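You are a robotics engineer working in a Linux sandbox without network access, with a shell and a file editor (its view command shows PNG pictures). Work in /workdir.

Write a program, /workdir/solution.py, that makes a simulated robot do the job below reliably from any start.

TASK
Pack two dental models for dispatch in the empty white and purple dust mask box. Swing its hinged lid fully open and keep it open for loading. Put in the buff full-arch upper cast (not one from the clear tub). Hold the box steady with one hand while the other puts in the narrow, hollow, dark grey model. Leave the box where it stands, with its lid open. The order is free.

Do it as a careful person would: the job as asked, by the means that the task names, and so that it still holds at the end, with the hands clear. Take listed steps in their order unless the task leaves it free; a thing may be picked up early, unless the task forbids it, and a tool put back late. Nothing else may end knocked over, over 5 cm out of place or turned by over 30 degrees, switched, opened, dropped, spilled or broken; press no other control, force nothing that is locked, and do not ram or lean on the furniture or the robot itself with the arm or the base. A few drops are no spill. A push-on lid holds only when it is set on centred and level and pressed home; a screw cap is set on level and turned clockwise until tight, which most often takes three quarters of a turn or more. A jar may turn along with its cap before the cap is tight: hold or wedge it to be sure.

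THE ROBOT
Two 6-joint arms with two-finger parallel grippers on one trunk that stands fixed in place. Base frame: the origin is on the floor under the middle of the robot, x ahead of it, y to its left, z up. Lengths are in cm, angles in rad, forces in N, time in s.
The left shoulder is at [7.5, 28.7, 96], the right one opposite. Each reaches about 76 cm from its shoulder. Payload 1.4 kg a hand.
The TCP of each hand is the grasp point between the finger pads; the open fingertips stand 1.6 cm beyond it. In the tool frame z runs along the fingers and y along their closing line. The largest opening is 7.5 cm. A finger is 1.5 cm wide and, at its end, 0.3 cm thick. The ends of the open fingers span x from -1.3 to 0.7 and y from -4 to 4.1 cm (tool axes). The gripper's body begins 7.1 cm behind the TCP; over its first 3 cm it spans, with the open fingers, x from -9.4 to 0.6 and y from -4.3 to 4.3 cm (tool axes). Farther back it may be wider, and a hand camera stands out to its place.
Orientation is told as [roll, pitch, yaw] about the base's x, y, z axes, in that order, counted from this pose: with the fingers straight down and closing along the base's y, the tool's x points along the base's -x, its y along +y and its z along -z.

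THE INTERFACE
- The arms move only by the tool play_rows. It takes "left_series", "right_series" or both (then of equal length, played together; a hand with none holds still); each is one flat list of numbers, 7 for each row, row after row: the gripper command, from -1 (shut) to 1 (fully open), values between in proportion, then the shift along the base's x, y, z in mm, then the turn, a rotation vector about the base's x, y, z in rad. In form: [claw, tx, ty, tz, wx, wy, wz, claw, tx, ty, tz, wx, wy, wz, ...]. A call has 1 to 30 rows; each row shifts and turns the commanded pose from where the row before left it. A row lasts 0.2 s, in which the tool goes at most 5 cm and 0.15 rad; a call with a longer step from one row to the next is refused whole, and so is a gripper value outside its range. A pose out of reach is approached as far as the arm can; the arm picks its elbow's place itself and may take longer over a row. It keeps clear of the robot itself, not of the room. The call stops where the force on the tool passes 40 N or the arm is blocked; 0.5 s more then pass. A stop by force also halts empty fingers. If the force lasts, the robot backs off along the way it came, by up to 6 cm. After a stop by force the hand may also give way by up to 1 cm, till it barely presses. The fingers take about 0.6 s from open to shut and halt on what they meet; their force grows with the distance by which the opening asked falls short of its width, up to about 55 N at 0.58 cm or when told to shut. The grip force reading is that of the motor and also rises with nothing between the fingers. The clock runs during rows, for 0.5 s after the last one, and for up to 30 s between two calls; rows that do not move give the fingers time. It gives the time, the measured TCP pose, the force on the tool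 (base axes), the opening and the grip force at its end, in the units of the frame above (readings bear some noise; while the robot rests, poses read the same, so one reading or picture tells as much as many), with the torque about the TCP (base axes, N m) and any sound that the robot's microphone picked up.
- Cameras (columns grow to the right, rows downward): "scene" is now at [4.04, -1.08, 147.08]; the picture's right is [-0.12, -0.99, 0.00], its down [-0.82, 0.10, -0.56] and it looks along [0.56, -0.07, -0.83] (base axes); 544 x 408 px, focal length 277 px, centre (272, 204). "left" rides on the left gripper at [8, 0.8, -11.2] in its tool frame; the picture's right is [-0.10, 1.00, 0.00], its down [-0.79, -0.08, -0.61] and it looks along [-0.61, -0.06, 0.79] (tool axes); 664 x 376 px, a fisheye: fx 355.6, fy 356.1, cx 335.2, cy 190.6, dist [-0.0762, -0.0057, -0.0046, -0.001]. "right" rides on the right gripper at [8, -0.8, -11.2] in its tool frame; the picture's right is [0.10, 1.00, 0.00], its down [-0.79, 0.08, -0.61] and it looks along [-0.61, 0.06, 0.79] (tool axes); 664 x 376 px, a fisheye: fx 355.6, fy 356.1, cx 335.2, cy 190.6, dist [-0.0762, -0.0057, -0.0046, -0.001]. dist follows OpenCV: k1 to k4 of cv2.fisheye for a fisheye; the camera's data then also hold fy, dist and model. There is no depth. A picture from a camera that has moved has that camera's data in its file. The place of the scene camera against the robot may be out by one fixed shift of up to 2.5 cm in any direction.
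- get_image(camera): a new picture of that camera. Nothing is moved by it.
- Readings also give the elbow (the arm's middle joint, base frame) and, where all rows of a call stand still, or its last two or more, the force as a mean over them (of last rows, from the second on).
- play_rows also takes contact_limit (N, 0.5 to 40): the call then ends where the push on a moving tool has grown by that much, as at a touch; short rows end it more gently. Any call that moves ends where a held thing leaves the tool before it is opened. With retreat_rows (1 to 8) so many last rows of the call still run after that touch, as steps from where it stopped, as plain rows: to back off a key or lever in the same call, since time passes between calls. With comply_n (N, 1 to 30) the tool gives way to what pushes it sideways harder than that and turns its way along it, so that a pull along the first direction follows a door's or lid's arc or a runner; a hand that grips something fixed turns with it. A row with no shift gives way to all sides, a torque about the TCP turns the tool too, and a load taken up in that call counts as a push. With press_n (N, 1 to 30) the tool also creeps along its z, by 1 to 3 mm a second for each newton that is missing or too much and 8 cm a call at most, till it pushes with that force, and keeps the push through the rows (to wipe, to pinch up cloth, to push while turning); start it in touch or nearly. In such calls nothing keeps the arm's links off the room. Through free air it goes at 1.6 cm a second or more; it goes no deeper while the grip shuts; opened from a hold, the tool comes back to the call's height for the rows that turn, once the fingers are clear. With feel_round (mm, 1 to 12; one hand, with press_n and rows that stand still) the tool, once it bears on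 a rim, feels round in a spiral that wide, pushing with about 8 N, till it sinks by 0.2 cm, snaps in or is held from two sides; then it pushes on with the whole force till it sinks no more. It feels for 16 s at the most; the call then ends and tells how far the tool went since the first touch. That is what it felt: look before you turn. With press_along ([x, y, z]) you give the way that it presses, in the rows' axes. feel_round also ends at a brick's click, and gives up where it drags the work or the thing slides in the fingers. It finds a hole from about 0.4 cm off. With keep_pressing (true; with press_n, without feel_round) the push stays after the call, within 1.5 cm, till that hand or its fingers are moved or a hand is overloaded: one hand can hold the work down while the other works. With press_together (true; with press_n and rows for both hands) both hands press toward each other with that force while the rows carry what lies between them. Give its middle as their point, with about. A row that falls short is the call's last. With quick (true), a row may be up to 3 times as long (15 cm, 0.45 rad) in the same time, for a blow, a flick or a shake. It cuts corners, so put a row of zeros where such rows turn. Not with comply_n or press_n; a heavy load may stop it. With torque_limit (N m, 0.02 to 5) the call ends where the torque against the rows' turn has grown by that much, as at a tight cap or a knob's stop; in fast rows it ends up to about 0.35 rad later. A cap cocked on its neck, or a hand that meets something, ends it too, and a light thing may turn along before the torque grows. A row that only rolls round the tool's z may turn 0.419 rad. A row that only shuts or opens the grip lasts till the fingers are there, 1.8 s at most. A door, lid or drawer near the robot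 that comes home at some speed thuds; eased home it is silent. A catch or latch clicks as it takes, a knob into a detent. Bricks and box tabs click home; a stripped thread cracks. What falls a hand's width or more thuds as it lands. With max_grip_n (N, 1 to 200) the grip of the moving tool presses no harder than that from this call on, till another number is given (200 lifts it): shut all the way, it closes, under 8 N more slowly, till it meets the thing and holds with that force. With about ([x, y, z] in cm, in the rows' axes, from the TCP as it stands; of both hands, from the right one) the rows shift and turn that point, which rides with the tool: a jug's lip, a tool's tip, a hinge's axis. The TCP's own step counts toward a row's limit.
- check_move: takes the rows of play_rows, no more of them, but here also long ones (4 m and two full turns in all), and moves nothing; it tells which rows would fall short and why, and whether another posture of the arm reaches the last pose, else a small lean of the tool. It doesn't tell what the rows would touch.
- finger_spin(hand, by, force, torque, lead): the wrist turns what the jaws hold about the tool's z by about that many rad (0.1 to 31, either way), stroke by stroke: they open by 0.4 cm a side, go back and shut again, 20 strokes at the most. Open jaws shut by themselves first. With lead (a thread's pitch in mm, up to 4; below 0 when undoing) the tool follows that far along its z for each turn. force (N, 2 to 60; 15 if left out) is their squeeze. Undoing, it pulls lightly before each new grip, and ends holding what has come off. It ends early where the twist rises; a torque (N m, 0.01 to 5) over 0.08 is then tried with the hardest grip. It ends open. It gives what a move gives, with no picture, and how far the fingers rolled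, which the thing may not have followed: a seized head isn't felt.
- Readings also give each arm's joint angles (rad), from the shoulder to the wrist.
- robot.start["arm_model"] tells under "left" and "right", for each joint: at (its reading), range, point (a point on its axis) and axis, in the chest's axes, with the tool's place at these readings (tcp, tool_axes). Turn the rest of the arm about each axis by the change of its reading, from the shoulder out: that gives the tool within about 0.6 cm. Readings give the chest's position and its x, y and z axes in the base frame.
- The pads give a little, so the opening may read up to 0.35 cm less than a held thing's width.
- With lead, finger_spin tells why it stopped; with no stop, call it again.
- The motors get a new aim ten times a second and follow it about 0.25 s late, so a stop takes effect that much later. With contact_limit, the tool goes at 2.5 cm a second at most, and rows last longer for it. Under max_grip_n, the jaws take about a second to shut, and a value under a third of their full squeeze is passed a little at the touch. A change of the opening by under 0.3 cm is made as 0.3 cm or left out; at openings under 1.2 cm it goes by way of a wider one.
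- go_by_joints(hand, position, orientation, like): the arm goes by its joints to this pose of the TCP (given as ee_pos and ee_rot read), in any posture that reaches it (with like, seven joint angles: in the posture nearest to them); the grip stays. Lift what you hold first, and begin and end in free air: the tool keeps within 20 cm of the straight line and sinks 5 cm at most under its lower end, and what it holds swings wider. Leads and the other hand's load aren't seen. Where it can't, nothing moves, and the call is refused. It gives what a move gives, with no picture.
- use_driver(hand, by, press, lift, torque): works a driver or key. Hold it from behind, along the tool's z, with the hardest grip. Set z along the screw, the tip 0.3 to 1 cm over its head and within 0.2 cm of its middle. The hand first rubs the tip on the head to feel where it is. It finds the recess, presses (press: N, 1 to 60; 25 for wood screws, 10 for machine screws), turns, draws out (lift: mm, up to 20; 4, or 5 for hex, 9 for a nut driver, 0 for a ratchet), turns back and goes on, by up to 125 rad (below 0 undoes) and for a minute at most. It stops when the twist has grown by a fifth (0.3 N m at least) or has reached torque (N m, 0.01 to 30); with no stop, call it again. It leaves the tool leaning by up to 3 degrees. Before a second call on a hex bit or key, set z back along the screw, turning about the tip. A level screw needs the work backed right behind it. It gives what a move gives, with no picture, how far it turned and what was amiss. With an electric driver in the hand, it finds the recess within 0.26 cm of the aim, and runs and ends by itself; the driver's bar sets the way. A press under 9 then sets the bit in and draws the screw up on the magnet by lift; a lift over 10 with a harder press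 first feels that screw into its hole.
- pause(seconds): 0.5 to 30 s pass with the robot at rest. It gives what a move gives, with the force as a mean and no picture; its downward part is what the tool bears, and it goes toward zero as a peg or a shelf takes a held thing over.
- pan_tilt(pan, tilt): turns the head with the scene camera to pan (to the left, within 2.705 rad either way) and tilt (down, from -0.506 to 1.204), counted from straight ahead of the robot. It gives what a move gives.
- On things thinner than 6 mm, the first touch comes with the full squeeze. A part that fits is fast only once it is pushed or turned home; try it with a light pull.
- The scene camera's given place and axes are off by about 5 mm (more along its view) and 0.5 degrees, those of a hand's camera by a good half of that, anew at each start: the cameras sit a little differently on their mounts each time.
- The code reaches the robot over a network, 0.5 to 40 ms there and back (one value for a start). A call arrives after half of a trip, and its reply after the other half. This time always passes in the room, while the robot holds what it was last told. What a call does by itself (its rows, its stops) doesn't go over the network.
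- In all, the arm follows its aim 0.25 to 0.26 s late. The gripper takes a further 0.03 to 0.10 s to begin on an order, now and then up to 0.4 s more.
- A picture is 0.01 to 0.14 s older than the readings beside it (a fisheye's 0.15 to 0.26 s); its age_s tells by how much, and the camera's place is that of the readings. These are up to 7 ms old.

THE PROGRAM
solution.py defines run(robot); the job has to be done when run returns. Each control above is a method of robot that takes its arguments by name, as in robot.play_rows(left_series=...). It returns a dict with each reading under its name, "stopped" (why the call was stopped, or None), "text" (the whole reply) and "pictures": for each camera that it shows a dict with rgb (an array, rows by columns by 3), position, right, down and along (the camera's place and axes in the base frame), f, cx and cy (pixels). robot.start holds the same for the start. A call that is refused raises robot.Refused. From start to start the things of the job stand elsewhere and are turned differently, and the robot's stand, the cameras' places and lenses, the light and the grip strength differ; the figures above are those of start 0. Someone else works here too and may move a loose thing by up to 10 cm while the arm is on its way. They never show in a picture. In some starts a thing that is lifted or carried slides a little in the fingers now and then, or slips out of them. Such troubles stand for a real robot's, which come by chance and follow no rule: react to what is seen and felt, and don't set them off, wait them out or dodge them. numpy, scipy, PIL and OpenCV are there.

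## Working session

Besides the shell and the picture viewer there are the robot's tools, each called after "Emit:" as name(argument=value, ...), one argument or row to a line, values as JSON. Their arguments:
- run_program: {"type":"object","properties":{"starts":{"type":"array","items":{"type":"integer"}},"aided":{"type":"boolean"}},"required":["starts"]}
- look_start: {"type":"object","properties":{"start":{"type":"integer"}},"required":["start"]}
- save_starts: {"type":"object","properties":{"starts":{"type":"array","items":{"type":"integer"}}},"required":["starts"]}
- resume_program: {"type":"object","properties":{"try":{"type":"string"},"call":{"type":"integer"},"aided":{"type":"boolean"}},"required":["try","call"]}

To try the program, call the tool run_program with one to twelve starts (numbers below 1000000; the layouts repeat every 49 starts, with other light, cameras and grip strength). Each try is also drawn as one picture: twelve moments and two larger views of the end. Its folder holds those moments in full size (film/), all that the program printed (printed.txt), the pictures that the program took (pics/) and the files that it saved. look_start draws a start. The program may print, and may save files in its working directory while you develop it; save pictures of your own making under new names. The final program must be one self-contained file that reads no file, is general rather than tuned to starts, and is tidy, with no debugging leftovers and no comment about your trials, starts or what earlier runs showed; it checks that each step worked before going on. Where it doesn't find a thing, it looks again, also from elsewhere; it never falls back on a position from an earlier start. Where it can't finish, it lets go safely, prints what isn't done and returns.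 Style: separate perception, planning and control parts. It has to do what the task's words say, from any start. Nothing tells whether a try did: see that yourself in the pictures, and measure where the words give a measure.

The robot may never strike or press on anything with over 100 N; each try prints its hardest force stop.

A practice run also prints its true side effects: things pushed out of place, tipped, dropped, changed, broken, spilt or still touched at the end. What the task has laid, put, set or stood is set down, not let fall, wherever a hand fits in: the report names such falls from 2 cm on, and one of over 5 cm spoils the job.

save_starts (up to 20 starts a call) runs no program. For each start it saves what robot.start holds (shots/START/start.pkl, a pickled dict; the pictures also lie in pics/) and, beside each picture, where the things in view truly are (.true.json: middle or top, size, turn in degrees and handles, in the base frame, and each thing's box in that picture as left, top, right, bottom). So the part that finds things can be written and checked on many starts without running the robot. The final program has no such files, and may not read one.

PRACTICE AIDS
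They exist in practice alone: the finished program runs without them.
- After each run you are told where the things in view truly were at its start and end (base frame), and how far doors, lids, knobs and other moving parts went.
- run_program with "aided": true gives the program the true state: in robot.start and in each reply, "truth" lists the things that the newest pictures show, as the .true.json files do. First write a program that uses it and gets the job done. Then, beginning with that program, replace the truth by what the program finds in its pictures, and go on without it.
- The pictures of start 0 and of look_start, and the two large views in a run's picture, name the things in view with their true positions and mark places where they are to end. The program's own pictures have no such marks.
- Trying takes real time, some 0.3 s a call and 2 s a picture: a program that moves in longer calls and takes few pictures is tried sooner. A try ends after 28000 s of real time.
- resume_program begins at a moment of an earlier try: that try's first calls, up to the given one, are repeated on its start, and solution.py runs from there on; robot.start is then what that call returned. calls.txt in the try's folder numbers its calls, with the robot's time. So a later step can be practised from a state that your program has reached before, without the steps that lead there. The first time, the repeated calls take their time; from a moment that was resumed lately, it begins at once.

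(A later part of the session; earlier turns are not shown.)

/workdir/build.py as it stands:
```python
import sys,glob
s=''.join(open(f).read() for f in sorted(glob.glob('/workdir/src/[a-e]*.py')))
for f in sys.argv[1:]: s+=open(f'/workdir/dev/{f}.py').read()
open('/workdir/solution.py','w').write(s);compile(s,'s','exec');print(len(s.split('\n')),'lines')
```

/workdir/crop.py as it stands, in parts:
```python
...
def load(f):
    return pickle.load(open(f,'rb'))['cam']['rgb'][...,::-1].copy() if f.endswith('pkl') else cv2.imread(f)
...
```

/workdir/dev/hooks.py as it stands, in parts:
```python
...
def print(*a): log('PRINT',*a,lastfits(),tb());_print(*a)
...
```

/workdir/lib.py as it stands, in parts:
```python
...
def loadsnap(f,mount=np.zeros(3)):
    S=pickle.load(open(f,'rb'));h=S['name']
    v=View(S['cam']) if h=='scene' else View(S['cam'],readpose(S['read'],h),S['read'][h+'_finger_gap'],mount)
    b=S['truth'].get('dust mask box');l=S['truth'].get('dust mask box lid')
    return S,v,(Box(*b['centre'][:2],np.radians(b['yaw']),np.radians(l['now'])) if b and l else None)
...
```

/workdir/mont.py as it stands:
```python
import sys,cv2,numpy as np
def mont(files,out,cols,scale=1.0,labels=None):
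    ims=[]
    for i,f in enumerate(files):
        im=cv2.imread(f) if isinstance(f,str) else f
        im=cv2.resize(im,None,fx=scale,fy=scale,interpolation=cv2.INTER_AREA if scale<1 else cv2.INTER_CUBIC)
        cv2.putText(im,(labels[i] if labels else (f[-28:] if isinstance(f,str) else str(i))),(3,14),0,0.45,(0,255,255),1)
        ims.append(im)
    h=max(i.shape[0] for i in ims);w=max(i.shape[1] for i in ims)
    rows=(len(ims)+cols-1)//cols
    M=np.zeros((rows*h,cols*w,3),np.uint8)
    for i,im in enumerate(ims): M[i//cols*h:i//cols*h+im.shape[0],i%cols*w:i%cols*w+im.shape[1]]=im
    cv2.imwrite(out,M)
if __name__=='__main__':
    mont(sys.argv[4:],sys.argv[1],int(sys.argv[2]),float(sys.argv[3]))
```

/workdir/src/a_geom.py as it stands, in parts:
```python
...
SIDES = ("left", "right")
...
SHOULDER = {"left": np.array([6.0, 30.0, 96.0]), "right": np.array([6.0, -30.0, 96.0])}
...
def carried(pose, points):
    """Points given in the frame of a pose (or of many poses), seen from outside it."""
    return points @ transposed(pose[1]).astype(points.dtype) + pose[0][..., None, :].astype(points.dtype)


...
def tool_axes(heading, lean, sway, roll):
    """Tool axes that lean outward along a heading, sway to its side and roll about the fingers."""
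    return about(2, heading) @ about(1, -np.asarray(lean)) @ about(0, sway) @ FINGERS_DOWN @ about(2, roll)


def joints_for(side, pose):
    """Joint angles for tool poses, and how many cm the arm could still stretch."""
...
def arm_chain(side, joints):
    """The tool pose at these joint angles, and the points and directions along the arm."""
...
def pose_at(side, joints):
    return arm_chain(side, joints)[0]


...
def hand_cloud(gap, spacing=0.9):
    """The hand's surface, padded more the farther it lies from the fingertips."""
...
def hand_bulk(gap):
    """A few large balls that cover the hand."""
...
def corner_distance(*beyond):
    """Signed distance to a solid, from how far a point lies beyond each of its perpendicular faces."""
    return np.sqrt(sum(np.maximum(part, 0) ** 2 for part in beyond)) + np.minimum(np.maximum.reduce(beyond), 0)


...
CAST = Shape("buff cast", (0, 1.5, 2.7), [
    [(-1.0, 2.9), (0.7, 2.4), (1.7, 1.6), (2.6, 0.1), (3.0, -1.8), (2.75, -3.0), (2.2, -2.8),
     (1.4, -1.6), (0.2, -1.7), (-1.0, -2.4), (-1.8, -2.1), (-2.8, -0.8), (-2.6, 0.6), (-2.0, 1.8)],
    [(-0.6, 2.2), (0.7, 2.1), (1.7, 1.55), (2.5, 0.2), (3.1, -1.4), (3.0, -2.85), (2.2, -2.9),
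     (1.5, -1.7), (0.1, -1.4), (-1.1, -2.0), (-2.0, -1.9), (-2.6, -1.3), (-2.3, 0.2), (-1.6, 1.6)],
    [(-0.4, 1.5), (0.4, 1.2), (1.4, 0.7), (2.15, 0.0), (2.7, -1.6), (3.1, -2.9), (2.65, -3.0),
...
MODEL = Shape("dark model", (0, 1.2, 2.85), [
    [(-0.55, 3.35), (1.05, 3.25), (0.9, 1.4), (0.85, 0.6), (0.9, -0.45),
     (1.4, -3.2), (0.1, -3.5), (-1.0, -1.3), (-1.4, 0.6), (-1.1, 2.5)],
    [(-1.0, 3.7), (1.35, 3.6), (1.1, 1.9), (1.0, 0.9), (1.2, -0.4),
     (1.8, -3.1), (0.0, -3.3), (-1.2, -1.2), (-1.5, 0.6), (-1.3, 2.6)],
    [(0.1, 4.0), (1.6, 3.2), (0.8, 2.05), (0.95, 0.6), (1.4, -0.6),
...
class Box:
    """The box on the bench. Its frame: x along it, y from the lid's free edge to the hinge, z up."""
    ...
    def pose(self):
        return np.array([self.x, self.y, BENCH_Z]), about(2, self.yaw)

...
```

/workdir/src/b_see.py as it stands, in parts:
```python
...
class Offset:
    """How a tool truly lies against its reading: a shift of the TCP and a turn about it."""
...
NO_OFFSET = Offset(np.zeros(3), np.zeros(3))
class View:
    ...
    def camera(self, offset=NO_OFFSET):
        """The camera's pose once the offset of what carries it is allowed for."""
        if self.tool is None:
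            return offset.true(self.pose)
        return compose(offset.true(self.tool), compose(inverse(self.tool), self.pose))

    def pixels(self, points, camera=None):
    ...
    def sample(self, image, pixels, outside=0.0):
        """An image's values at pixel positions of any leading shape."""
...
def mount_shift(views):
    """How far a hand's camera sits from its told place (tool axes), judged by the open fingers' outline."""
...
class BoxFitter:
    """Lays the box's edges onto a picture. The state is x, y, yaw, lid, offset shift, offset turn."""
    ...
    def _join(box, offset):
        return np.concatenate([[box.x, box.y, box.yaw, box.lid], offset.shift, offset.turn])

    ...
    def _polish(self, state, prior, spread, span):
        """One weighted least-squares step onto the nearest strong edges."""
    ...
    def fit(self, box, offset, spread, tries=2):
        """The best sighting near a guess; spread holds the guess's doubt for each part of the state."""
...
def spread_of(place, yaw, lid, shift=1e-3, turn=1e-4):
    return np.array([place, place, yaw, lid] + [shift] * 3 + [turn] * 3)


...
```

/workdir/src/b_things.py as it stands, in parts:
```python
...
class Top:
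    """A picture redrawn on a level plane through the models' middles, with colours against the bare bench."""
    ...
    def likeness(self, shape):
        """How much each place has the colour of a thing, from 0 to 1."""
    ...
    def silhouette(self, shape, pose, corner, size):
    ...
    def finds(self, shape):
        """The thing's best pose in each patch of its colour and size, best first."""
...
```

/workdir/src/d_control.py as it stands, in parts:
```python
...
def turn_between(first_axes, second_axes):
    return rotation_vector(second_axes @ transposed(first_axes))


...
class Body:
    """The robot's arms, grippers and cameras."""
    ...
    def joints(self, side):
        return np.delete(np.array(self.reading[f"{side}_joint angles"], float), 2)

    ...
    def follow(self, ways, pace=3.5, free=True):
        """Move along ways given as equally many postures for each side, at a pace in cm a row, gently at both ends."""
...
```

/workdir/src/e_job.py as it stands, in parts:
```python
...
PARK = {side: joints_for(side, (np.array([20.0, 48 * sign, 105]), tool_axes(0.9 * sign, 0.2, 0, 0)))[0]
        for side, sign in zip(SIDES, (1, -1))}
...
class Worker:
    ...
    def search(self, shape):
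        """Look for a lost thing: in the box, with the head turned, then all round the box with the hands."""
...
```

```bash
cd /workdir && cat > t_off.py <<'E'
# fit hand offsets against the TRUE box for all hand snaps; store with information matrices
from lib import *
from multiprocessing import Pool
import os
def one(a):
    run,h=a;out=[];prev=None;mount=None;turn=None
    for f in sorted(glob.glob(f'runs/{run}/snap*_{h}*.pkl')):
        S,v,tb=loadsnap(f)
        if mount is None: mount=mount_shift([v])
        S,v,tb=loadsnap(f,mount)
        if tb is None: continue
        F=BoxFitter(v);best=None
        for pri in ([NO_OFFSET] if prev is None else [prev,mean])+([Offset(*S['off'][h])] if 'off' in S else []):
            s=F.fit(tb,pri,spread_of(.01,.001,.005,.8,.045 if pri is NO_OFFSET else .03),3)
            if best is None or s.support*s.share>best.support*best.share: best=s
        if best.share<.72 or best.support<70: continue
        st=F._join(best.box,best.offset);sp=spread_of(.001,.0001,.001,30,1.)
        for _ in range(2): st,info,sup,sh=F._polish(st,st,sp,3)
        prev=best.offset;out.append((run,h,f,np.delete(S['read'][h+'_joint angles'],2),v.tool,st[4:],info[4:,4:],sup,sh,S['read'][h+'_finger_gap']))
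        m=np.median([o[5] for o in out],0);mean=Offset(m[:3],m[3:])
    return out
D=pickle.load(open('offs.pkl','rb')) if os.path.exists('offs.pkl') else {}
A=[(r,h) for r in sys.argv[1:] for h in SIDES if (r,h) not in D]
D.update(zip(A,Pool(2).map(one,A,1)));pickle.dump(D,open('offs.pkl','wb'))
print({k:len(v) for k,v in D.items()})
E
export OMP_NUM_THREADS=1 OPENBLAS_NUM_THREADS=1; time python t_off.py 011_start28 011_start5 011_start14 014_start1 014_start3 014_start22 016_start22 016_start0 016_start8 016_start2
```

```text
{('011_start28', 'left'): 12, ('011_start28', 'right'): 15, ('011_start5', 'left'): 14, ('011_start5', 'right'): 16, ('011_start14', 'left'): 18, ('011_start14', 'right'): 17, ('014_start1', 'left'): 7, ('014_start1', 'right'): 6, ('014_start3', 'left'): 10, ('014_start3', 'right'): 4, ('014_start22', 'left'): 7, ('014_start22', 'right'): 7, ('016_start22', 'left'): 11, ('016_start22', 'right'): 3, ('016_start0', 'left'): 15, ('016_start0', 'right'): 2, ('016_start8', 'left'): 12, ('016_start8', 'right'): 10, ('016_start2', 'left'): 3, ('016_start2', 'right'): 0}
real	1m47.354s
user	3m27.654s
sys	0m1.106s
```

```bash
cd /workdir && cat > t_off2.py <<'E'
from lib import *
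D=pickle.load(open('offs.pkl','rb'))
def jac(h,q):
    p0=pose_at(h,q);J=np.zeros((6,6))
    for j in range(6):
        p=pose_at(h,q+1e-4*np.eye(6)[j]);J[:,j]=np.r_[p[0]-p0[0],turn_between(p0[1],p[1])]*1e4
    return J
def basis(kind,o):
    h,q,tool=o[1],o[3],o[4];R=tool[1];Z=np.zeros((3,3))
    B={'base':(np.eye(6),[.8]*3+[.05]*3),'tool':(np.block([[R,Z],[Z,R]]),[.8]*3+[.05]*3),'joint':(jac(h,q),[.03]*6),
       'mount':(np.block([[R,Z],[Z,R]]),[.15]*3+[.008]*3)}
    ks=kind.split('+');return np.hstack([B[k][0] for k in ks]),np.concatenate([B[k][1] for k in ks])
NOISE=np.diag(np.r_[[.15]*3,[.004]*3]**2)
def solve(kind,O):
    A=b=0
    for o in O:
        B,sd=basis(kind,o);W=np.linalg.inv(np.linalg.inv(o[6])+NOISE);A=A+B.T@W@B;b=b+B.T@W@o[5]
    return np.linalg.solve(A+np.diag(np.array(sd)**-2.),b)
if __name__=='__main__':
  for kind in('base','tool','joint','joint+mount','joint+base','base+tool'):
    E=[];X=[]
    for k,O in D.items():
        if len(O)<6: continue
        x=solve(kind,O);X.append((k,x))
        for i,o in enumerate(O):
            if np.sqrt(np.diag(np.linalg.inv(o[6]))[:3]).max()>.3: continue
            rest=[p for p in O if np.abs(p[3]-o[3]).max()>.3]
            if len(rest)>=2: E.append(o[5]-basis(kind,o)[0]@solve(kind,rest))
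    E=np.array(E);print(kind,len(E),'shift rms',E[:,:3].std(0),'turn rms',np.degrees(E[:,3:].std(0)),'p90',np.percentile(np.linalg.norm(E[:,:3],axis=1),90).round(2))
    if kind=='joint':
        for k,x in X: print('   ',k,np.degrees(x))
E
python t_off2.py
```

```text
base 123 shift rms [0.34 0.33 0.4 ] turn rms [1.15 1.49 0.97] p90 0.95
tool 123 shift rms [0.35 0.5  0.56] turn rms [1.67 1.79 0.89] p90 1.45
joint 123 shift rms [0.25 0.28 0.28] turn rms [0.73 0.95 0.59] p90 0.67
    ('011_start28', 'left') [ 0.41 -1.47  2.99 -3.16  0.85  0.32]
    ('011_start28', 'right') [ 0.3  -1.1   2.51 -2.64  0.14 -0.05]
    ('011_start5', 'left') [ 0.3  -0.46  1.38 -1.9   0.67  1.57]
    ('011_start5', 'right') [ 0.03  2.66 -3.68  4.1   1.23 -1.88]
    ('011_start14', 'left') [ 0.29  0.34 -0.66  1.1   1.54  1.6 ]
    ('011_start14', 'right') [-0.36  1.47 -1.05  1.33  0.07 -2.85]
    ('014_start1', 'left') [-0.46  0.38 -0.03  0.54 -0.2   2.22]
    ('014_start1', 'right') [-0.37  0.62 -0.42  0.5  -0.05  0.09]
    ('014_start3', 'left') [ 0.16  0.68 -1.4   0.76  0.12 -6.38]
    ('014_start22', 'left') [ 0.27 -0.28  0.46 -0.52  0.26  0.31]
    ('014_start22', 'right') [-1.49  1.38 -2.15  2.68 -2.26  4.69]
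    ('016_start22', 'left') [ 0.09 -0.64  1.05 -0.92  0.19  0.39]
    ('016_start0', 'left') [ 0.76 -3.06  4.7  -5.07  1.21 -1.77]
    ('016_start8', 'left') [-1.15  2.16 -2.38  3.56 -1.5   3.71]
    ('016_start8', 'right') [-0.63  3.73 -5.57  6.22 -0.23 -6.86]
joint+mount 123 shift rms [0.25 0.28 0.29] turn rms [0.75 0.96 0.55] p90 0.71
joint+base 123 shift rms [0.2  0.25 0.28] turn rms [0.71 0.98 0.58] p90 0.69
base+tool 123 shift rms [0.26 0.44 0.44] turn rms [0.9  0.94 0.61] p90 0.91
```

```bash
cd /workdir && cat > t_off3.py <<'E'
from t_off2 import *
from scipy.optimize import minimize
D={k:v for k,v in D.items() if len(v)>=6}
X={k:solve('joint',O) for k,O in D.items()}
def nominal(h,p):
    s=1 if h=='left' else -1
    return joints_for(h,(np.array([p[0],s*p[1],p[2]]),tool_axes(s*p[3],p[4],0,0)))[0]
def f(p): return np.sqrt(np.mean([(jac(k[1],nominal(k[1],p))[:3]@x)**2 for k,x in X.items()],0))
for p in([27,12,102,0,0],[45,10,80,0,0],[50,10,80,-.4,0],[50,10,80,-.4,.3],[55,0,80,-.5,.5],[40,20,90,0,0]): print(p,f(p))
r=minimize(lambda p:np.linalg.norm(f(p)),[45,10,85,0,0],method='Nelder-Mead');print(r.x,f(r.x))
for h in SIDES: print(np.degrees(np.mean([x for k,x in X.items() if k[1]==h],0)))
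M=np.degrees([x for x in X.values()]);u,s,vt=np.linalg.svd(M);print(s/np.sqrt(len(M)));print(vt)
# residual structure
for k,O in D.items():
    if k[0] in('016_start8','011_start5') and k[1]=='right':
        for o in O:
            r=o[5]-jac(o[1],o[3])@X[k];print(o[2][-22:-4],np.degrees(o[3]).round(),o[5][:3],r[:3],np.degrees(r[3:]).round(1),f'{o[7]:.0f} {o[8]:.2f}')
E
python t_off3.py
```

```text
[27, 12, 102, 0, 0] [0.12 0.31 0.44]
[45, 10, 80, 0, 0] [0.21 0.44 0.28]
[50, 10, 80, -0.4, 0] [0.52 0.6  0.35]
[50, 10, 80, -0.4, 0.3] [0.21 0.43 0.44]
[55, 0, 80, -0.5, 0.5] [0.2  0.57 0.68]
[40, 20, 90, 0, 0] [0.15 0.32 0.26]
[27.52 14.89 77.61 -5.16  0.54] [0.21 0.22 0.16]
[ 0.08 -0.26  0.68 -0.62  0.35  0.22]
[-0.42  1.46 -1.73  2.03 -0.19 -1.14]
[4.37 3.06 0.81 0.33 0.2  0.11]
[[-0.08  0.38 -0.58  0.65 -0.07 -0.3 ]
 [-0.12  0.1  -0.13  0.22 -0.18  0.94]
 [-0.32 -0.08  0.06 -0.11 -0.92 -0.17]
 [-0.38  0.77  0.49 -0.07  0.12 -0.03]
 [ 0.32  0.44 -0.51 -0.66 -0.11  0.06]
 [ 0.79  0.22  0.38  0.29 -0.31  0.01]]
5/snap22_right_box [ 19.  49.  52.  58.  71. -59.] [ 0.24 -0.31 -0.67] [0.44 0.19 0.16] [0.1 0.7 0.2] 311 0.80
5/snap23_right_box [ 38.  30.  95.  23. 107. -86.] [ 0.42 -0.22 -0.86] [ 0.05 -0.13 -0.3 ] [-0.8  0.1 -0. ] 330 0.99
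5/snap24_right_box [ 17.  41.  71.  46.  78. 102.] [-0.07 -0.04 -0.99] [0.03 0.28 0.07] [-0.5 -0.3  0. ] 263 0.86
5/snap25_right_box [ 32.  43.  69.  45. 107.  79.] [ 0.19 -0.74 -1.24] [ 0.34 -0.21 -0.33] [-0.3 -1.1  0.3] 322 0.84
5/snap26_right_box [10. 56. 53. 54. 63. 76.] [-0.18  0.38 -0.54] [0.16 0.73 0.59] [-3.2 -1.  -0.4] 215 0.87
5/snap27_right_box [ 37.  30.  94.  26. 114. 107.] [ 0.3  -0.61 -1.32] [ 0.14 -0.35 -0.4 ] [-0.3 -0.4  0.1] 306 0.88
5/snap28_right_box [  8.  51.  60.  54.  59. 100.] [-0.34  1.19 -0.41] [-0.13  1.44  0.69] [-6.6 -2.8 -0.4] 182 0.98
5/snap29_right_box [ 40.  40.  80.  33. 113. -53.] [ 0.45 -0.39 -0.63] [ 0.24 -0.1  -0.15] [-0.9  0.2 -0.2] 299 0.98
5/snap30_right_box [10. 39. 83. 30. 61. 43.] [ 0.01  0.28 -0.79] [-0.12  0.61  0.2 ] [-1.3 -0.2 -0.3] 234 0.88
5/snap31_right_box [ 27.  37.  81.  32.  89. -23.] [ 0.23 -0.38 -0.7 ] [ 0.11  0.08 -0.  ] [-0.7  0.3  0.2] 250 0.86
5/snap32_right_obj [  9.  11. 134.  12.  77.  60.] [-0.05  0.   -0.41] [-0.39  0.34  0.05] [-0.9 -0.  -0.3] 306 0.78
5/snap35_right_obj [ 18.  17. 121.  22.  79.  -6.] [ 0.01 -0.59  0.1 ] [-0.31 -0.19  0.37] [-0.8  1.  -0. ] 164 0.85
5/snap37_right_obj [  2.  35. 101.  46.  66.  51.] [-0.03  0.17 -0.05] [-0.03  0.53  0.33] [-1.  -0.2 -0.2] 321 0.90
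5/snap38_right_obj [ 9. 38. 89. 53. 72. 24.] [-3.75 -5.66  8.31] [-3.69 -5.21  8.61] [-6.   5.9  1.8] 78 0.88
5/snap39_right_obj [  4.  26. 114.  35.  71.  67.] [-0.03  0.22 -0.14] [-0.14  0.55  0.28] [-1.   0.1 -0.5] 259 0.88
5/snap41_right_obj [ 30.  12. 127.  20. 106.  46.] [-0.02 -0.67 -0.46] [-0.31 -0.33 -0.27] [ 0.2 -0.5 -0.3] 148 0.88
tart8/snap06_right [24. 61. 57. 26. 77. 19.] [ 0.07 -1.49 -1.56] [ 0.2  -0.25  0.1 ] [-1.  -0.1  0.4] 132 0.96
tart8/snap11_right [-12.  57.  56.  65.  56.  -5.] [ 0.23 -0.9  -0.14] [ 0.83 -0.13  0.48] [0.5 0.4 0.8] 204 0.82
tart8/snap12_right [ 0. 55. 59. 66. 84.  5.] [-0.08 -0.61  0.02] [0.64 0.33 0.33] [-0.1 -0.4  0.3] 129 0.75
tart8/snap13_right [ 4. 39. 87. 50. 85. 23.] [-0.33 -0.52  0.  ] [-0.02  0.35  0.17] [-0.3 -0.1 -0.2] 149 0.84
tart8/snap16_right [ 4. 36. 93. 47. 86.  6.] [-0.37 -0.38  0.12] [-0.29  0.5   0.23] [-0.7 -0.4 -0.3] 212 0.87
tart8/snap17_right [32. 61. 36. 77. 89. 68.] [-0.56 -2.04 -1.81] [ 0.37 -0.64 -0.97] [ 0.5 -1.7  0.2] 104 0.85
tart8/snap19_right [32. 60. 36. 76. 89. 68.] [-0.79 -2.05 -1.32] [ 0.14 -0.65 -0.45] [ 0.2 -0.8  0.1] 121 0.91
tart8/snap20_right [21. 53. 55. 52. 58.  5.] [ 0.1  -0.76 -1.33] [ 0.15  0.29 -0.28] [0.  1.  1.1] 183 0.76
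tart8/snap40_right [ 15.  44. 108. -32.  34.  35.] [ 1.31 -0.21 -1.58] [-0.18  0.16  0.3 ] [-0.4  0.4  1.6] 106 0.86
tart8/snap59_right [18. 64. 43. 57. 39. 13.] [ 0.05 -1.07 -1.07] [ 0.2  -0.12  0.08] [-0.6  0.7 -0.1] 135 0.80
```

```bash
cd /workdir && cat > t_off4.py <<'E'
from t_off2 import *
D={k:[o for o in v if np.abs(o[5][:3]).max()<3] for k,v in D.items() if len(v)>=4}
def tau(h,q):
    J=jac(h,q);p=pose_at(h,q);c=p[1]@np.array([-1.5,0,-11.])
    return -(J[2]+np.cross(J[3:].T,c)[:,2])   # lever, positive where gravity drives the joint up in value
def prior(sd,sp,P):
    out={}
    for h,s in zip(SIDES,(1,-1)):
        Js=[jac(h,joints_for(h,(np.array([x,s*y,z]),tool_axes(np.arctan2(s*y-s*30,x-6),l,0,0)))[0])[:3] for x,y,z,l in P]
        out[h]=np.eye(6)/sd**2+np.mean([J.T@J for J in Js],0)/sp**2
    return out
for O in D.values():
    for i,o in enumerate(O): O[i]=o+(jac(o[1],o[3]),tau(o[1],o[3]))
def feats(o,kind):
    J,t=o[-2:]
    return {'none':J[:,:0],'flex':(J*t/30)[:,1:],'sign':(J*np.tanh(t/1.))[:,3:],'both':np.c_[(J*t/30)[:,1:],(J*np.tanh(t/1.))[:,3:]]}[kind]
def Wt(o): return np.linalg.inv(np.linalg.inv(o[6])+NOISE)
def glob_fit(kind,PR):
    n=feats(next(iter(D.values()))[0],kind).shape[1];A=np.eye(n)/.05**2;b=np.zeros(n)
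    for k,O in D.items():
        Axx=PR[k[1]].copy();Axg=0;bx=0
        for o in O:
            J,F,W=o[-2],feats(o,kind),Wt(o);Axx+=J.T@W@J;Axg=Axg+J.T@W@F;bx=bx+J.T@W@o[5];A+=F.T@W@F;b+=F.T@W@o[5]
        A-=Axg.T@np.linalg.solve(Axx,Axg);b-=Axg.T@np.linalg.solve(Axx,bx)
    return np.linalg.solve(A,b) if n else b
def test(kind,PR,n):
    g=glob_fit(kind,PR);E=[]
    for k,O in D.items():
        A=PR[k[1]].copy();b=np.zeros(6)
        for o in O[:n]: J,W=o[-2],Wt(o);A+=J.T@W@J;b+=J.T@W@(o[5]-feats(o,kind)@g)
        x=np.linalg.solve(A,b)
        E+=[o[5]-feats(o,kind)@g-o[-2]@x for o in O[3:] if np.sqrt(np.diag(np.linalg.inv(o[6]))[:3]).max()<.3]
    E=np.array(E);return f"{kind} n{n} {np.sqrt((E[:,:3]**2).mean(0))} {np.degrees(np.sqrt((E[:,3:]**2).mean(0)))} p90 {np.percentile(np.linalg.norm(E[:,:3],axis=1),90):.2f} g {np.degrees(g)}"
P1=[(x,y,z,0) for x in(25,45) for y in(10,30) for z in(80,100)];P2=[(35,20,88,0)];P3=[(x,y,80,l) for x in(35,50) for y in(0,30) for l in(0,.4)]
if __name__=='__main__':
  for nm,PR in(('free',prior(.05,99,P2)),('P1 .3',prior(.06,.3,P1)),('P1 .5',prior(.06,.5,P1)),('P2 .3',prior(.06,.3,P2)),('P3 .4',prior(.06,.4,P3))):
    for n in(1,3): print(nm,test('none',PR,n))
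  for kind in('flex','sign','both'): print(test(kind,prior(.06,.4,P1),3))
  E=np.array([o[5]-np.mean([p[5] for p in O[:3]],0) for O in D.values() for o in O[3:] if np.sqrt(np.diag(np.linalg.inv(o[6]))[:3]).max()<.3]);print('base',np.sqrt((E[:,:3]**2).mean(0)),np.degrees(np.sqrt((E[:,3:]**2).mean(0))),np.percentile(np.linalg.norm(E[:,:3],axis=1),90))
E
python t_off4.py
```

```text
free none n1 [0.54 0.45 0.6 ] [0.96 2.03 0.85] p90 1.14 g []
free none n3 [0.24 0.3  0.31] [0.85 0.97 0.72] p90 0.74 g []
P1 .3 none n1 [0.29 0.44 0.47] [1.15 1.51 0.84] p90 1.05 g []
P1 .3 none n3 [0.22 0.3  0.31] [0.86 0.98 0.72] p90 0.67 g []
P1 .5 none n1 [0.38 0.45 0.52] [0.97 1.68 0.7 ] p90 1.07 g []
P1 .5 none n3 [0.23 0.3  0.31] [0.85 0.98 0.72] p90 0.73 g []
P2 .3 none n1 [0.29 0.45 0.48] [1.12 1.51 0.81] p90 1.02 g []
P2 .3 none n3 [0.22 0.3  0.31] [0.86 0.98 0.72] p90 0.68 g []
P3 .4 none n1 [0.38 0.43 0.51] [0.99 1.68 0.71] p90 1.08 g []
P3 .4 none n3 [0.24 0.3  0.32] [0.85 0.97 0.72] p90 0.71 g []
flex n3 [0.23 0.3  0.31] [0.84 1.01 0.69] p90 0.69 g [ 0.17 -0.34  1.73  0.4  -1.01]
sign n3 [0.23 0.3  0.31] [0.84 0.98 0.71] p90 0.71 g [ 0.23  0.05 -0.02]
both n3 [0.23 0.3  0.31] [0.85 1.   0.7 ] p90 0.69 g [ 0.18 -0.39  1.42 -0.7  -3.86  0.09  0.12  0.19]
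base [0.33 0.35 0.44] [0.85 1.2  0.9 ] 0.9178832004424756
```

```bash
cd /workdir && cat > t_top.py <<'E'
from lib import *
NAMES={CAST:'buff upper cast',MODEL:'hollow printed model'}
def topview(run,n,shape):
    f=glob.glob(f'runs/{run}/snap{int(n):02d}_*.pkl')[0]
    S0=pickle.load(open(f,'rb'));h=S0['name'];S,v,tb=loadsnap(f,S0['mounts'].get(h,np.zeros(3)))
    T=S['truth'][NAMES[shape]];m=np.array(T['centre'][:2])
    t=Top(v,Offset(*S['off'][h]),Box(*S['box']),m-20,m+20,.12 if h!='scene' else .2);fs=t.finds(shape)
    print(n,T['centre'],T['yaw'],[(f.pose[0][:2].round(1).tolist(),round(np.degrees(np.arctan2(f.pose[1][1,0],f.pose[1][0,0]))),round(f.pose[1][2,2],1),round(f.fit,2)) for f in fs[:3]])
    raw=np.uint8(np.clip(1.3*v.sample(v.rgb,v.pixels(t.places,v.camera(Offset(*S['off'][h])))),0,255))[...,::-1].copy()
    lk=cv2.cvtColor(np.uint8(t.likeness(shape)*200+40*t.free),cv2.COLOR_GRAY2BGR)
    for f in fs[:2]:
        cs,_=cv2.findContours(t.silhouette(shape,f.pose,0,t.free.shape),cv2.RETR_LIST,cv2.CHAIN_APPROX_NONE);cv2.drawContours(lk,cs,-1,(0,255,0),1)
    k=len(raw)//4;c=np.s_[k:-k,k:-k]
    return np.hstack([cv2.resize(np.clip(v.rgb[...,::-1]*1.3,0,255).astype(np.uint8),(500,283))]+[cv2.resize(x[c],(283,283)) for x in(raw,lk)])
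if __name__=='__main__':
    ims=[topview(a.split(':')[0],a.split(':')[1],CAST if a.endswith('c') else MODEL) for a in sys.argv[1:]]
    cv2.imwrite('v/a.png',np.vstack(ims))
E
python t_top.py 016_start8:24:m 016_start8:25:m 016_start8:26:m 014_start3:18:m
```

```text
24 [35.1, 18.4, 75.4] 166.0 [([34.0, 16.6], 76, np.float64(1.0), 0.69)]
25 [35.1, 18.4, 75.4] 166.0 [([30.5, 21.2], 1, np.float64(0.3), 0.69), ([36.1, 9.3], -92, np.float64(0.1), 0.42)]
26 [35.1, 18.4, 75.4] 166.0 [([30.4, 21.7], -1, np.float64(0.3), 0.68), ([16.0, 37.4], 176, np.float64(1.0), 0.65), ([36.2, 9.5], -96, np.float64(0.1), 0.4)]
18 [46.3, 7.2, 75.4] -23.0 [([46.4, 7.2], -26, np.float64(1.0), 0.57)]
```

View /workdir/v/a.png

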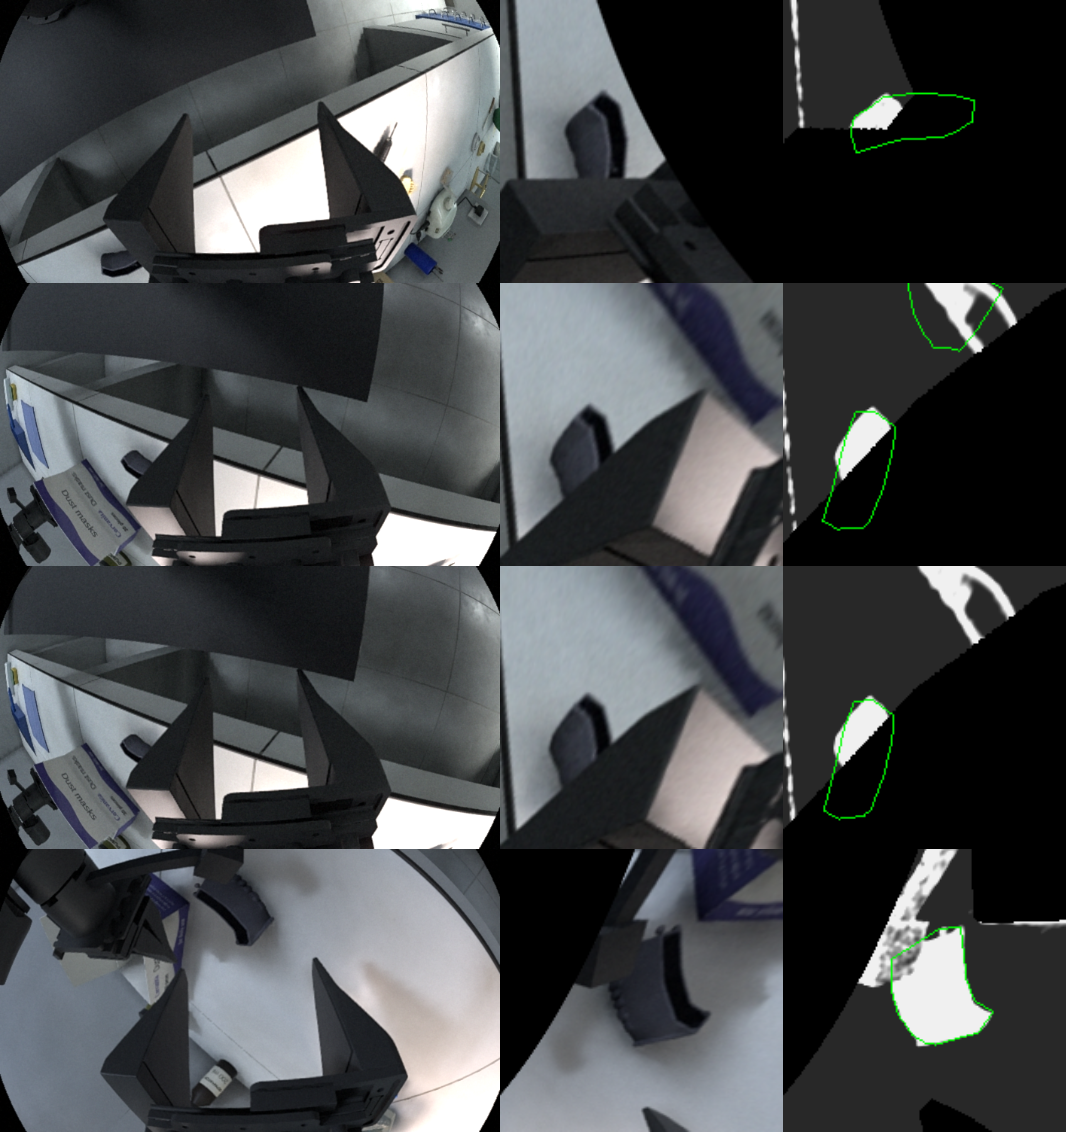

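```bash
cd /workdir && grep -E "^\[(99|10[0-9]|11[0-2])\]" runs/016_start8/log.txt | cut -c1-330; sed -n '99,104p' runs/016_start8/calls.txt | cut -c1-200; python - <<'E'
from lib import *
J=pickle.load(open('runs/016_start8/joints.pkl','rb'))
for c,h,q0,aim,q,hd,sag,n in J:
    if 98<=c<=106: print(c,h,n,np.degrees(q0).round(),np.degrees(aim).round(),np.degrees(q).round(),pose_at(h,q)[0])
S=pickle.load(open('runs/016_start8/snap24_left.pkl','rb'));print(S['read']['text'])
E
```

```text
[101] follow l [-11.59  22.3    3.17] (10s)
[102] sight_thing #24 l True [33.9 16.6 75.3] 76 up1.0 TRUE [35.1, 18.4, 75.4] 166.0 t0 (1s)
[103] plan_transfer l dark model 0.45 fall 1.2 at [ 3.9 -1.1  2.6] -87 up0.9 (3s)
[104] follow l [-11.94  21.48   2.81] (15s)
[105] sight_thing #25 l True [30.7 21.3 75.6] -5 up0.3 TRUE [35.1, 18.4, 75.4] 166.0 t0 (1s)
[105] plan_transfer l dark model 1.27 fall 1.7 at [ 4.3 -1.   3.1] -55 up0.2 (3s)
[106] follow l [-11.88  18.19   2.25] (7s)
[107] sight_thing #26 l False  TRUE [35.1, 18.4, 75.4] 166.0 t0 (1s)
[107] PRINT Setback: the dark model is not where it was  TRUE [50.8, 2.2] 58.0 t0 lid 110.0
[111] follow l [ -2.59  -9.69 -21.1 ] (1s)
[112] survey #27 box 50.6 2.4 58 lid 110 TRUE [50.8, 2.2] 58.0 t0 lid 110.0 <242 0.73 d0.08 l110> <243 0.73 d0.08 l109> b[48.1 -2.  75.3] -133 up1.0 d[34.9 18.8 75.3] 169 up1.0 | TRUE [48.3, -1.2, 75.8] -130.0 t0 TRUE [35.1, 18.4, 75.4] 166.0 t0 (2s)
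[112] plan_transfer l dark model 0.58 fall 1.0 at [ 4.1 -0.5  2.4] 91 up1.0 (3s)
[112] plan_holds press 1.5 [-8. -2.] press 1.5 [-9. -2.] pinch 0.0 [-0. -5.] (2s)
[112] plan_transfer l dark model 0.37 fall 1.2 at [ 2.9 -0.1  2.6] 83 up1.0 (3s)
[112] plan_transfer l dark model 1.53 fall 2.4 at [ 5.2 -1.4  3.8] 99 up0.1 (3s)
[112] plan_transfer l dark model 0.55 fall 1.2 at [ 4.1 -0.1  2.6] 71 up1.0 (5s)
[112] plan_roles dark model l 0.6 pinch 0.0 (16s)
99 287.5 s play_rows
100 292.7 s play_rows
101 293.4 s play_rows
102 293.5 s get_image
103 294.8 s play_rows
104 305.8 s play_rows
98 right 2 [23. 60. 54. 67. 75. 61.] [23. 61. 54. 66. 75. 60.] [23. 61. 54. 68. 75. 60.] [45.96 -4.12 82.14]
99 left 2 [-52.  -8.  95.  82.  90.  -1.] [-52.  -9.  96.  82.  90.  -0.] [-52.  -8.  95.  82.  90.  -1.] [ 20.05  47.85 105.05]
101 left 31 [-52.  -8.  95.  82.  90.  -1.] [ 55.   9. 141.  11. 131.  -9.] [  3.  -7. 142.  53. 115.  -8.] [19.56 36.94 87.82]
103 left 2 [  3.  -7. 142.  53. 115.  -8.] [ 55.   9. 141.  11. 131.  -9.] [  3.  -7. 142.  53. 116.  -8.] [19.52 36.94 87.78]
104 left 17 [  3.  -7. 142.  53. 116.  -8.] [ 35.  -4. 162. -17. 101.  11.] [-37.  15. 131.  58.  80. -35.] [18.01 38.72 83.79]
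106 left 23 [-37.  15. 131.  58.  80. -35.] [ 11. -10. 162.  -2.  63. -69.] [-39.  17. 129.  59.  81. -36.] [17.82 39.45 83.94]
time: 293.4
left_ee_pos: [19.59, 36.92, 87.83]
left_ee_rot: [0.422, 0.187, -0.185]
left_ft_force: [-0.4, -0.1, 1.3]
left_mean force: [0.05, 0.58, 1.41]
left_torque: [-0.08, 0.03, 0.03]
left_finger_gap: 7.51
left_grasp_force: 0.0
left_joint angles: [0.056, -0.127, 0.0, 2.477, 0.92, 2.014, -0.14]
left_elbow: [4.71, 30.09, 122.2]
right_ee_pos: [45.99, -4.12, 82.15]
right_ee_rot: [0.107, 0.244, -0.64]
right_ft_force: [-6.0, -2.5, 1.5]
right_mean force: [-6.15, -3.33, 1.51]
right_torque: [-0.06, 0.02, -0.02]
right_finger_gap: 0.27
right_grasp_force: 7.5
right_joint angles: [0.405, 1.056, 0.0, 0.934, 1.182, 1.306, 1.054]
right_elbow: [29.01, -20.23, 109.0]
left joints allow a turn about the tool's z of: [0.349, 0.0]
chest position: [-0.02, 0.01, 96.0]
chest axes: [[1.0, 0.0, 0.0], [0.0, 1.0, 0.0], [0.0, 0.0, 1.0]]
head pan, tilt: [0.0, 0.85]
```

```bash
cd /workdir && cat > dev/x_self.py <<'E'

def run(robot):
    import pickle
    body=Body(robot);rng=np.random.default_rng(1);out=[]
    body.follow({s:[body.joints(s),PARK[s]] for s in SIDES})
    h='left';q0=np.radians([-10,20,100,55,90,0.])
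    body.follow({h:[body.joints(h),q0]});q0=body.joints(h)
    for i in range(260):
        while True:
            q=np.radians(rng.uniform([-50,-35,80,-40,30,-110],[100,50,174,85,150,110]))
            p=pose_at(h,q);c=carried(p,hand_cloud(7.5).centres)
            if c[:,0].min()<15 and p[1][2,2]<-.5 and p[0][2]>76: break
        way=q0+np.linspace(0,1,26)[:,None]*(q-q0);P=pose_at(h,way)
        rows=np.c_[np.ones(25),10*np.diff(P[0],axis=0),turn_between(P[1][:-1],P[1][1:])]
        try: t=robot.check_move(left_series=rows.ravel().tolist())['text']
        except robot.Refused as e: t='REF '+str(e)
        out.append((way,t))
    pickle.dump(out,open('self.pkl','wb'))
E
python build.py x_self
```

```text
2103 lines
```

Emit:
run_program(
  starts=[0],
  aided=true,
)

```text
start 0: the program ran to its end; ended at 13 s after 262 calls; force stops 0; side effects: none; picture: runs/017_start0/film.png
truly, at the start (base frame, cm): dust mask box lid middle [63.0, -5.0, 80.9], turned to -0.0 degrees (shut 0.0, open 110.0); buff upper cast middle [55.6, -20.5, 75.4], turned 138.0 degrees; dust mask box middle [63.0, -5.0, 77.4], turned 156.0 degrees; hollow printed model middle [64.1, 18.3, 75.4], turned 158.0 degrees
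truly, at the end (base frame, cm): dust mask box lid middle [63.0, -5.0, 80.9], turned to -0.0 degrees (shut 0.0, open 110.0); buff upper cast middle [55.6, -20.5, 75.4], turned 138.0 degrees; dust mask box middle [63.0, -5.0, 77.4], turned 156.0 degrees; hollow printed model middle [64.1, 18.3, 75.4], turned 158.0 degrees; small base former middle [59.2, 28.7, 75.6], turned -90.0 degrees; collet ring middle [53.8, 54.4, 75.3], turned to 0.0 degrees (shut 0.0, open 60.0); handpiece middle [53.4, 54.8, 75.3], turned 53.0 degrees; white cast scrap middle [64.2, 35.6, 76.7], turned -66.0 degrees; fine bur middle [47.0, 61.5, 75.0], turned 54.0 degrees; yellow cast scrap middle [67.2, 39.4, 77.2], turned -146.0 degrees; yellow cast scrap middle [67.8, 34.5, 77.4], turned -121.0 degrees; yellow cast scrap middle [69.1, 39.4, 78.4], turned -157.0 degrees; blue impression tray middle [70.1, 37.1, 78.2], turned 139.0 degrees; yellow upper cast middle [68.5, 33.3, 75.7], turned 33.0 degrees; yellow cast scrap middle [69.5, 32.4, 77.8], turned -130.0 degrees; clear tub middle [70.4, 36.5, 77.4], turned -148.0 degrees
truly, parts that move: dust mask box lid turns from 0 (shut) to 110 (open) degrees: -0 at the start, -0 to -0 on the way, -0 at the end; collet ring turns from 0 (shut) to 60 (open) degrees: 0 at the start, 0 to 0 on the way, 0 at the end
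```

```bash
cd /workdir && python - <<'E'
from lib import *
import re,collections
O=pickle.load(open('runs/017_start0/self.pkl','rb'))
C=collections.Counter(re.sub(r'[-\d.]+','#',t)[:260] for w,t in O)
for k,v in C.most_common(8): print(v,k)
print([t for w,t in O if 'short' in t][0][:900])
E
```

```text
82 every row is in reach
16 left hand would fall short: row #, #, #, #, #, #, #, # (row #: the arm would meet the robot's body; short by # cm and # rad; no clear posture reaches the last pose from here)
16 left hand would fall short: row #, #, #, #, #, #, #, #, #, #, # (row #: the arm would meet the robot's body; short by # cm and # rad; no clear posture reaches the last pose from here)
15 left hand would fall short: row #, #, #, #, #, #, #, #, #, # (row #: the arm would meet the robot's body; short by # cm and # rad; no clear posture reaches the last pose from here)
14 left hand would fall short: row #, #, #, #, # (row #: the arm would meet the robot's body; short by # cm and # rad; no clear posture reaches the last pose from here)
13 left hand would fall short: row #, #, #, #, #, #, #, #, # (row #: the arm would meet the robot's body; short by # cm and # rad; no clear posture reaches the last pose from here)
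13 left hand would fall short: row #, #, #, # (row #: the arm would meet the robot's body; short by # cm and # rad; no clear posture reaches the last pose from here)
12 left hand would fall short: row #, #, #, #, #, # (row #: the arm would meet the robot's body; short by # cm and # rad; no clear posture reaches the last pose from here)
left hand would fall short: row 16, 17, 18, 19, 20, 21, 22, 23, 24, 25 (row 16: the arm would meet the robot's body; short by 0.7 cm and 0.017 rad; no clear posture reaches the last pose from here)
```

```bash
cd /workdir && cat > t_self.py <<'E'
from lib import *
import re
O=pickle.load(open('runs/017_start0/self.pkl','rb'))
hit=[];free=[]
for w,t in O:
    m=re.search(r'\(row (\d+): the arm would meet',t)
    if m: k=int(m.group(1));hit.append(w[k]);free+=list(w[max(k-3,0):k])
    elif 'every' in t: free+=list(w[-3:])
hit=np.array(hit);free=np.array(free);print(len(hit),len(free))
def feats(Q):
    pose,l=arm_chain('left',Q);B=hand_bulk(7.5);c=carried(pose,B.centres)
    s=SHOULDER['left'];out={}
    out['minx']=(c[...,0]-B.radii).min(1)
    out['axis']=(np.hypot(c[...,0]-s[0],c[...,1]-s[1])-B.radii).min(1)
    e=l['elbow'][:,None];a=s+(0*e);t=np.clip(((c-a)*(e-a)).sum(-1)/((e-a)**2).sum(-1),0,1);out['upper']=(np.linalg.norm(c-a-t[...,None]*(e-a),axis=-1)-B.radii).min(1)
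    out['q3']=np.degrees(Q[:,2]);return out,c
for nm,Q in(('hit',hit),('free',free)):
    F,c=feats(Q)
    for k,v in F.items(): print(nm,k,np.percentile(v,[0,5,25,50,75,95,100]))
F,c=feats(hit)
o=np.argsort(-F['minx'])[:14]
for i in o: print(np.degrees(hit[i]).round(),{k:round(float(v[i]),1) for k,v in F.items()},c[i][np.argmin(c[i][:,0])].round())
E
python t_self.py
```

```text
178 780
hit minx [-9.47 -2.43  8.15 11.01 13.93 15.4  15.93]
hit axis [ 2.4   4.12  7.42 11.15 17.71 28.33 42.2 ]
hit upper [ 3.54  4.77  7.78 12.15 17.21 25.21 27.75]
hit q3 [ 83.21  99.61 126.32 136.73 144.22 157.62 167.17]
free minx [-13.3   -0.91   7.47  11.75  15.38  18.21  21.28]
free axis [ 1.43  5.4   9.02 12.85 18.56 28.35 42.7 ]
free upper [ 4.08  5.81  9.75 13.66 18.89 25.08 28.6 ]
free q3 [ 80.68  92.17 117.84 130.21 139.15 152.38 166.89]
[  7.  16. 143.  36.  56.  58.] {'minx': 15.9, 'axis': 13.3, 'upper': 15.5, 'q3': 143.2} [17. 18. 82.]
[ 16.  28. 123.  66.  79. -39.] {'minx': 15.9, 'axis': 12.1, 'upper': 12.4, 'q3': 123.1} [17. 23. 85.]
[ 51.   8. 148.  11.  94. -25.] {'minx': 15.9, 'axis': 11.3, 'upper': 13.0, 'q3': 147.5} [19. 24. 89.]
[-19.  26. 158.   8.  41.  85.] {'minx': 15.8, 'axis': 10.3, 'upper': 14.5, 'q3': 158.5} [19. 26. 80.]
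[ 10.  32. 126.  59.  70.  33.] {'minx': 15.7, 'axis': 11.5, 'upper': 12.5, 'q3': 126.2} [17. 23. 82.]
[ 10.   7. 135.  57.  77.  64.] {'minx': 15.6, 'axis': 11.4, 'upper': 13.0, 'q3': 135.1} [17. 23. 86.]
[ 51.  25. 139.  29. 108. -33.] {'minx': 15.5, 'axis': 12.6, 'upper': 13.1, 'q3': 139.2} [18. 18. 80.]
[ 38.  41. 111.  55.  46. -62.] {'minx': 15.5, 'axis': 20.6, 'upper': 22.8, 'q3': 110.8} [17.  8. 81.]
[ -0.  12. 136.  57. 117. -31.] {'minx': 15.5, 'axis': 10.9, 'upper': 10.2, 'q3': 135.9} [17. 36. 85.]
[-34.  13. 129.  55. 105.  51.] {'minx': 15.4, 'axis': 14.8, 'upper': 15.1, 'q3': 129.0} [17. 42. 85.]
[-32.   7. 133.  51. 105.  50.] {'minx': 15.2, 'axis': 14.3, 'upper': 14.2, 'q3': 133.3} [17. 42. 85.]
[ 47.  38. 111.  44.  60.  70.] {'minx': 15.2, 'axis': 26.0, 'upper': 24.1, 'q3': 110.7} [17.  4. 79.]
[ 54.  20. 130.   5.  53. -82.] {'minx': 15.2, 'axis': 28.0, 'upper': 25.2, 'q3': 129.8} [18. -1. 86.]
[ -5.  35. 131.  52.  84.   9.] {'minx': 15.1, 'axis': 9.5, 'upper': 8.4, 'q3': 130.6} [16. 33. 78.]
```

```bash
cd /workdir && cat >> t_self.py <<'E'
print('-----')
H=hand_cloud(7.5,1.5)
def pts(Q): return carried(arm_chain('left',Q)[0],H.centres)
ch,cf=pts(hit),pts(free)
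def slab(c,X,Y,Z): return (corner_distance(c[...,0]-X,np.abs(c[...,1])-Y,c[...,2]-Z)-H.radii).min(1)
best=[]
for X in np.arange(13,18,1.):
  for Y in(42,46,50,54,60):
    for Z in np.arange(84,98,2.):
        h,f=slab(ch,X,Y,Z),slab(cf,X,Y,Z);best.append(((np.abs(h)<1.2).mean()-3*(f<-.6).mean(),X,Y,Z))
best.sort(reverse=True);print(best[:5]);_,X,Y,Z=best[0]
h=slab(ch,X,Y,Z);print(np.percentile(h,[0,10,50,75,90,100]))
F,c=feats(hit)
for i in np.flatnonzero(h>1.0)[:25]:
    d=np.hypot(ch[i,:,0]-6,ch[i,:,1]-30)-H.radii;k=np.argmin(d);print(np.degrees(hit[i]).round(),f'{h[i]:.1f} axis {d[k]:.1f}',ch[i,k].round(),ch[i,np.argmin(ch[i,:,0])].round())
E
python t_self.py | sed -n '/-----/,$p'
```

```text
-----
[(np.float64(0.7714347450302507), np.float64(15.0), 42, np.float64(86.0)), (np.float64(0.7332757130509939), np.float64(15.0), 46, np.float64(86.0)), (np.float64(0.7161192739844425), np.float64(15.0), 50, np.float64(86.0)), (np.float64(0.7084269662921348), np.float64(15.0), 60, np.float64(86.0)), (np.float64(0.7084269662921348), np.float64(15.0), 54, np.float64(86.0))]
[-3.34 -0.57  0.43  0.93  3.18 19.98]
[ 57.  24. 120.  16.  64.  66.] 1.2 axis 28.7 [12. -1. 96.] [12. -1. 96.]
[-18. -13. 141.  64. 121.  -4.] 1.5 axis 2.6 [ 10.  33. 103.] [  9.  35. 104.]
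[ 78.   2. 107.  64.  52.  43.] 11.4 axis 18.9 [  1.   9. 113.] [ -4.  -3. 102.]
[ 47. -15. 145.  62.  59.  22.] 1.6 axis 4.7 [  5.  23. 104.] [ 3. 12. 91.]
[ 44. -12. 137.  59. 122.  23.] 5.4 axis 4.9 [ 10.  24. 100.] [ 10.  23. 100.]
[-14. -24. 144.  75.  62. -62.] 1.8 axis 4.6 [10. 27. 98.] [ 9. 39. 99.]
[83. 34. 83. 23. 99. 75.] 2.4 axis 41.1 [ 11. -15. 108.] [  0. -19. 100.]
[ 11.  -9. 141.  69.  89. -59.] 2.1 axis 5.6 [12. 30. 88.] [12. 30. 88.]
[-34.  13. 129.  55. 105.  51.] 1.1 axis 14.6 [17. 40. 91.] [16. 41. 84.]
[ -9.  -8. 140.  75.  64.  12.] 3.5 axis 3.4 [ 11.  27. 107.] [ 11.  27. 107.]
[-29. -13. 136.  62. 103.  14.] 3.2 axis 4.2 [ 12.  32. 102.] [ 12.  32. 102.]
[ 97.  17. 100.  61.  83.  47.] 3.6 axis 24.7 [ -6.   6. 105.] [-8. -5. 98.]
[-20. -15. 144.  74. 111. -71.] 3.2 axis 5.1 [10. 33. 96.] [ 6. 40. 91.]
[-21.  26. 133.  56.  66. -68.] 1.1 axis 10.2 [16. 29. 82.] [16. 29. 82.]
[ 42. -23. 139.  54. 119.  25.] 7.4 axis 4.8 [ 10.  24. 100.] [ 9. 22. 99.]
[ 78.   2. 100.  69.  43. -30.] 12.7 axis 16.9 [ 11.  11. 107.] [ -3.   1. 104.]
[ 20.  -7. 135.  70.  90.   3.] 2.3 axis 3.8 [ 12.  28. 105.] [ 11.  27. 105.]
[-32.   7. 133.  51. 105.  50.] 1.1 axis 13.8 [16. 40. 91.] [16. 40. 91.]
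[-37. -20. 147.  50.  55.  16.] 4.2 axis 3.8 [ 12.  29. 101.] [ 12.  29. 101.]
[ 11. -10. 141.  49. 107.  21.] 5.9 axis 5.6 [13. 26. 98.] [13. 26. 98.]
[-28. -16. 136.  66.  60. -23.] 6.0 axis 3.8 [ 10.  34. 102.] [ 10.  36. 102.]
[-11.  -5. 142.  72. 110. -26.] 2.6 axis 4.7 [11. 31. 95.] [ 8. 35. 89.]
[ 59.  32. 113.  11.  63.  77.] 1.3 axis 33.7 [26. -2. 97.] [12. -6. 96.]
[ -5.  -8. 144.  43.  86.  12.] 5.1 axis 5.5 [14. 29. 97.] [14. 29. 97.]
[ 73.   0. 118.  47.  37.  -8.] 7.6 axis 14.7 [  8.  13. 103.] [ -3.   1. 100.]
```

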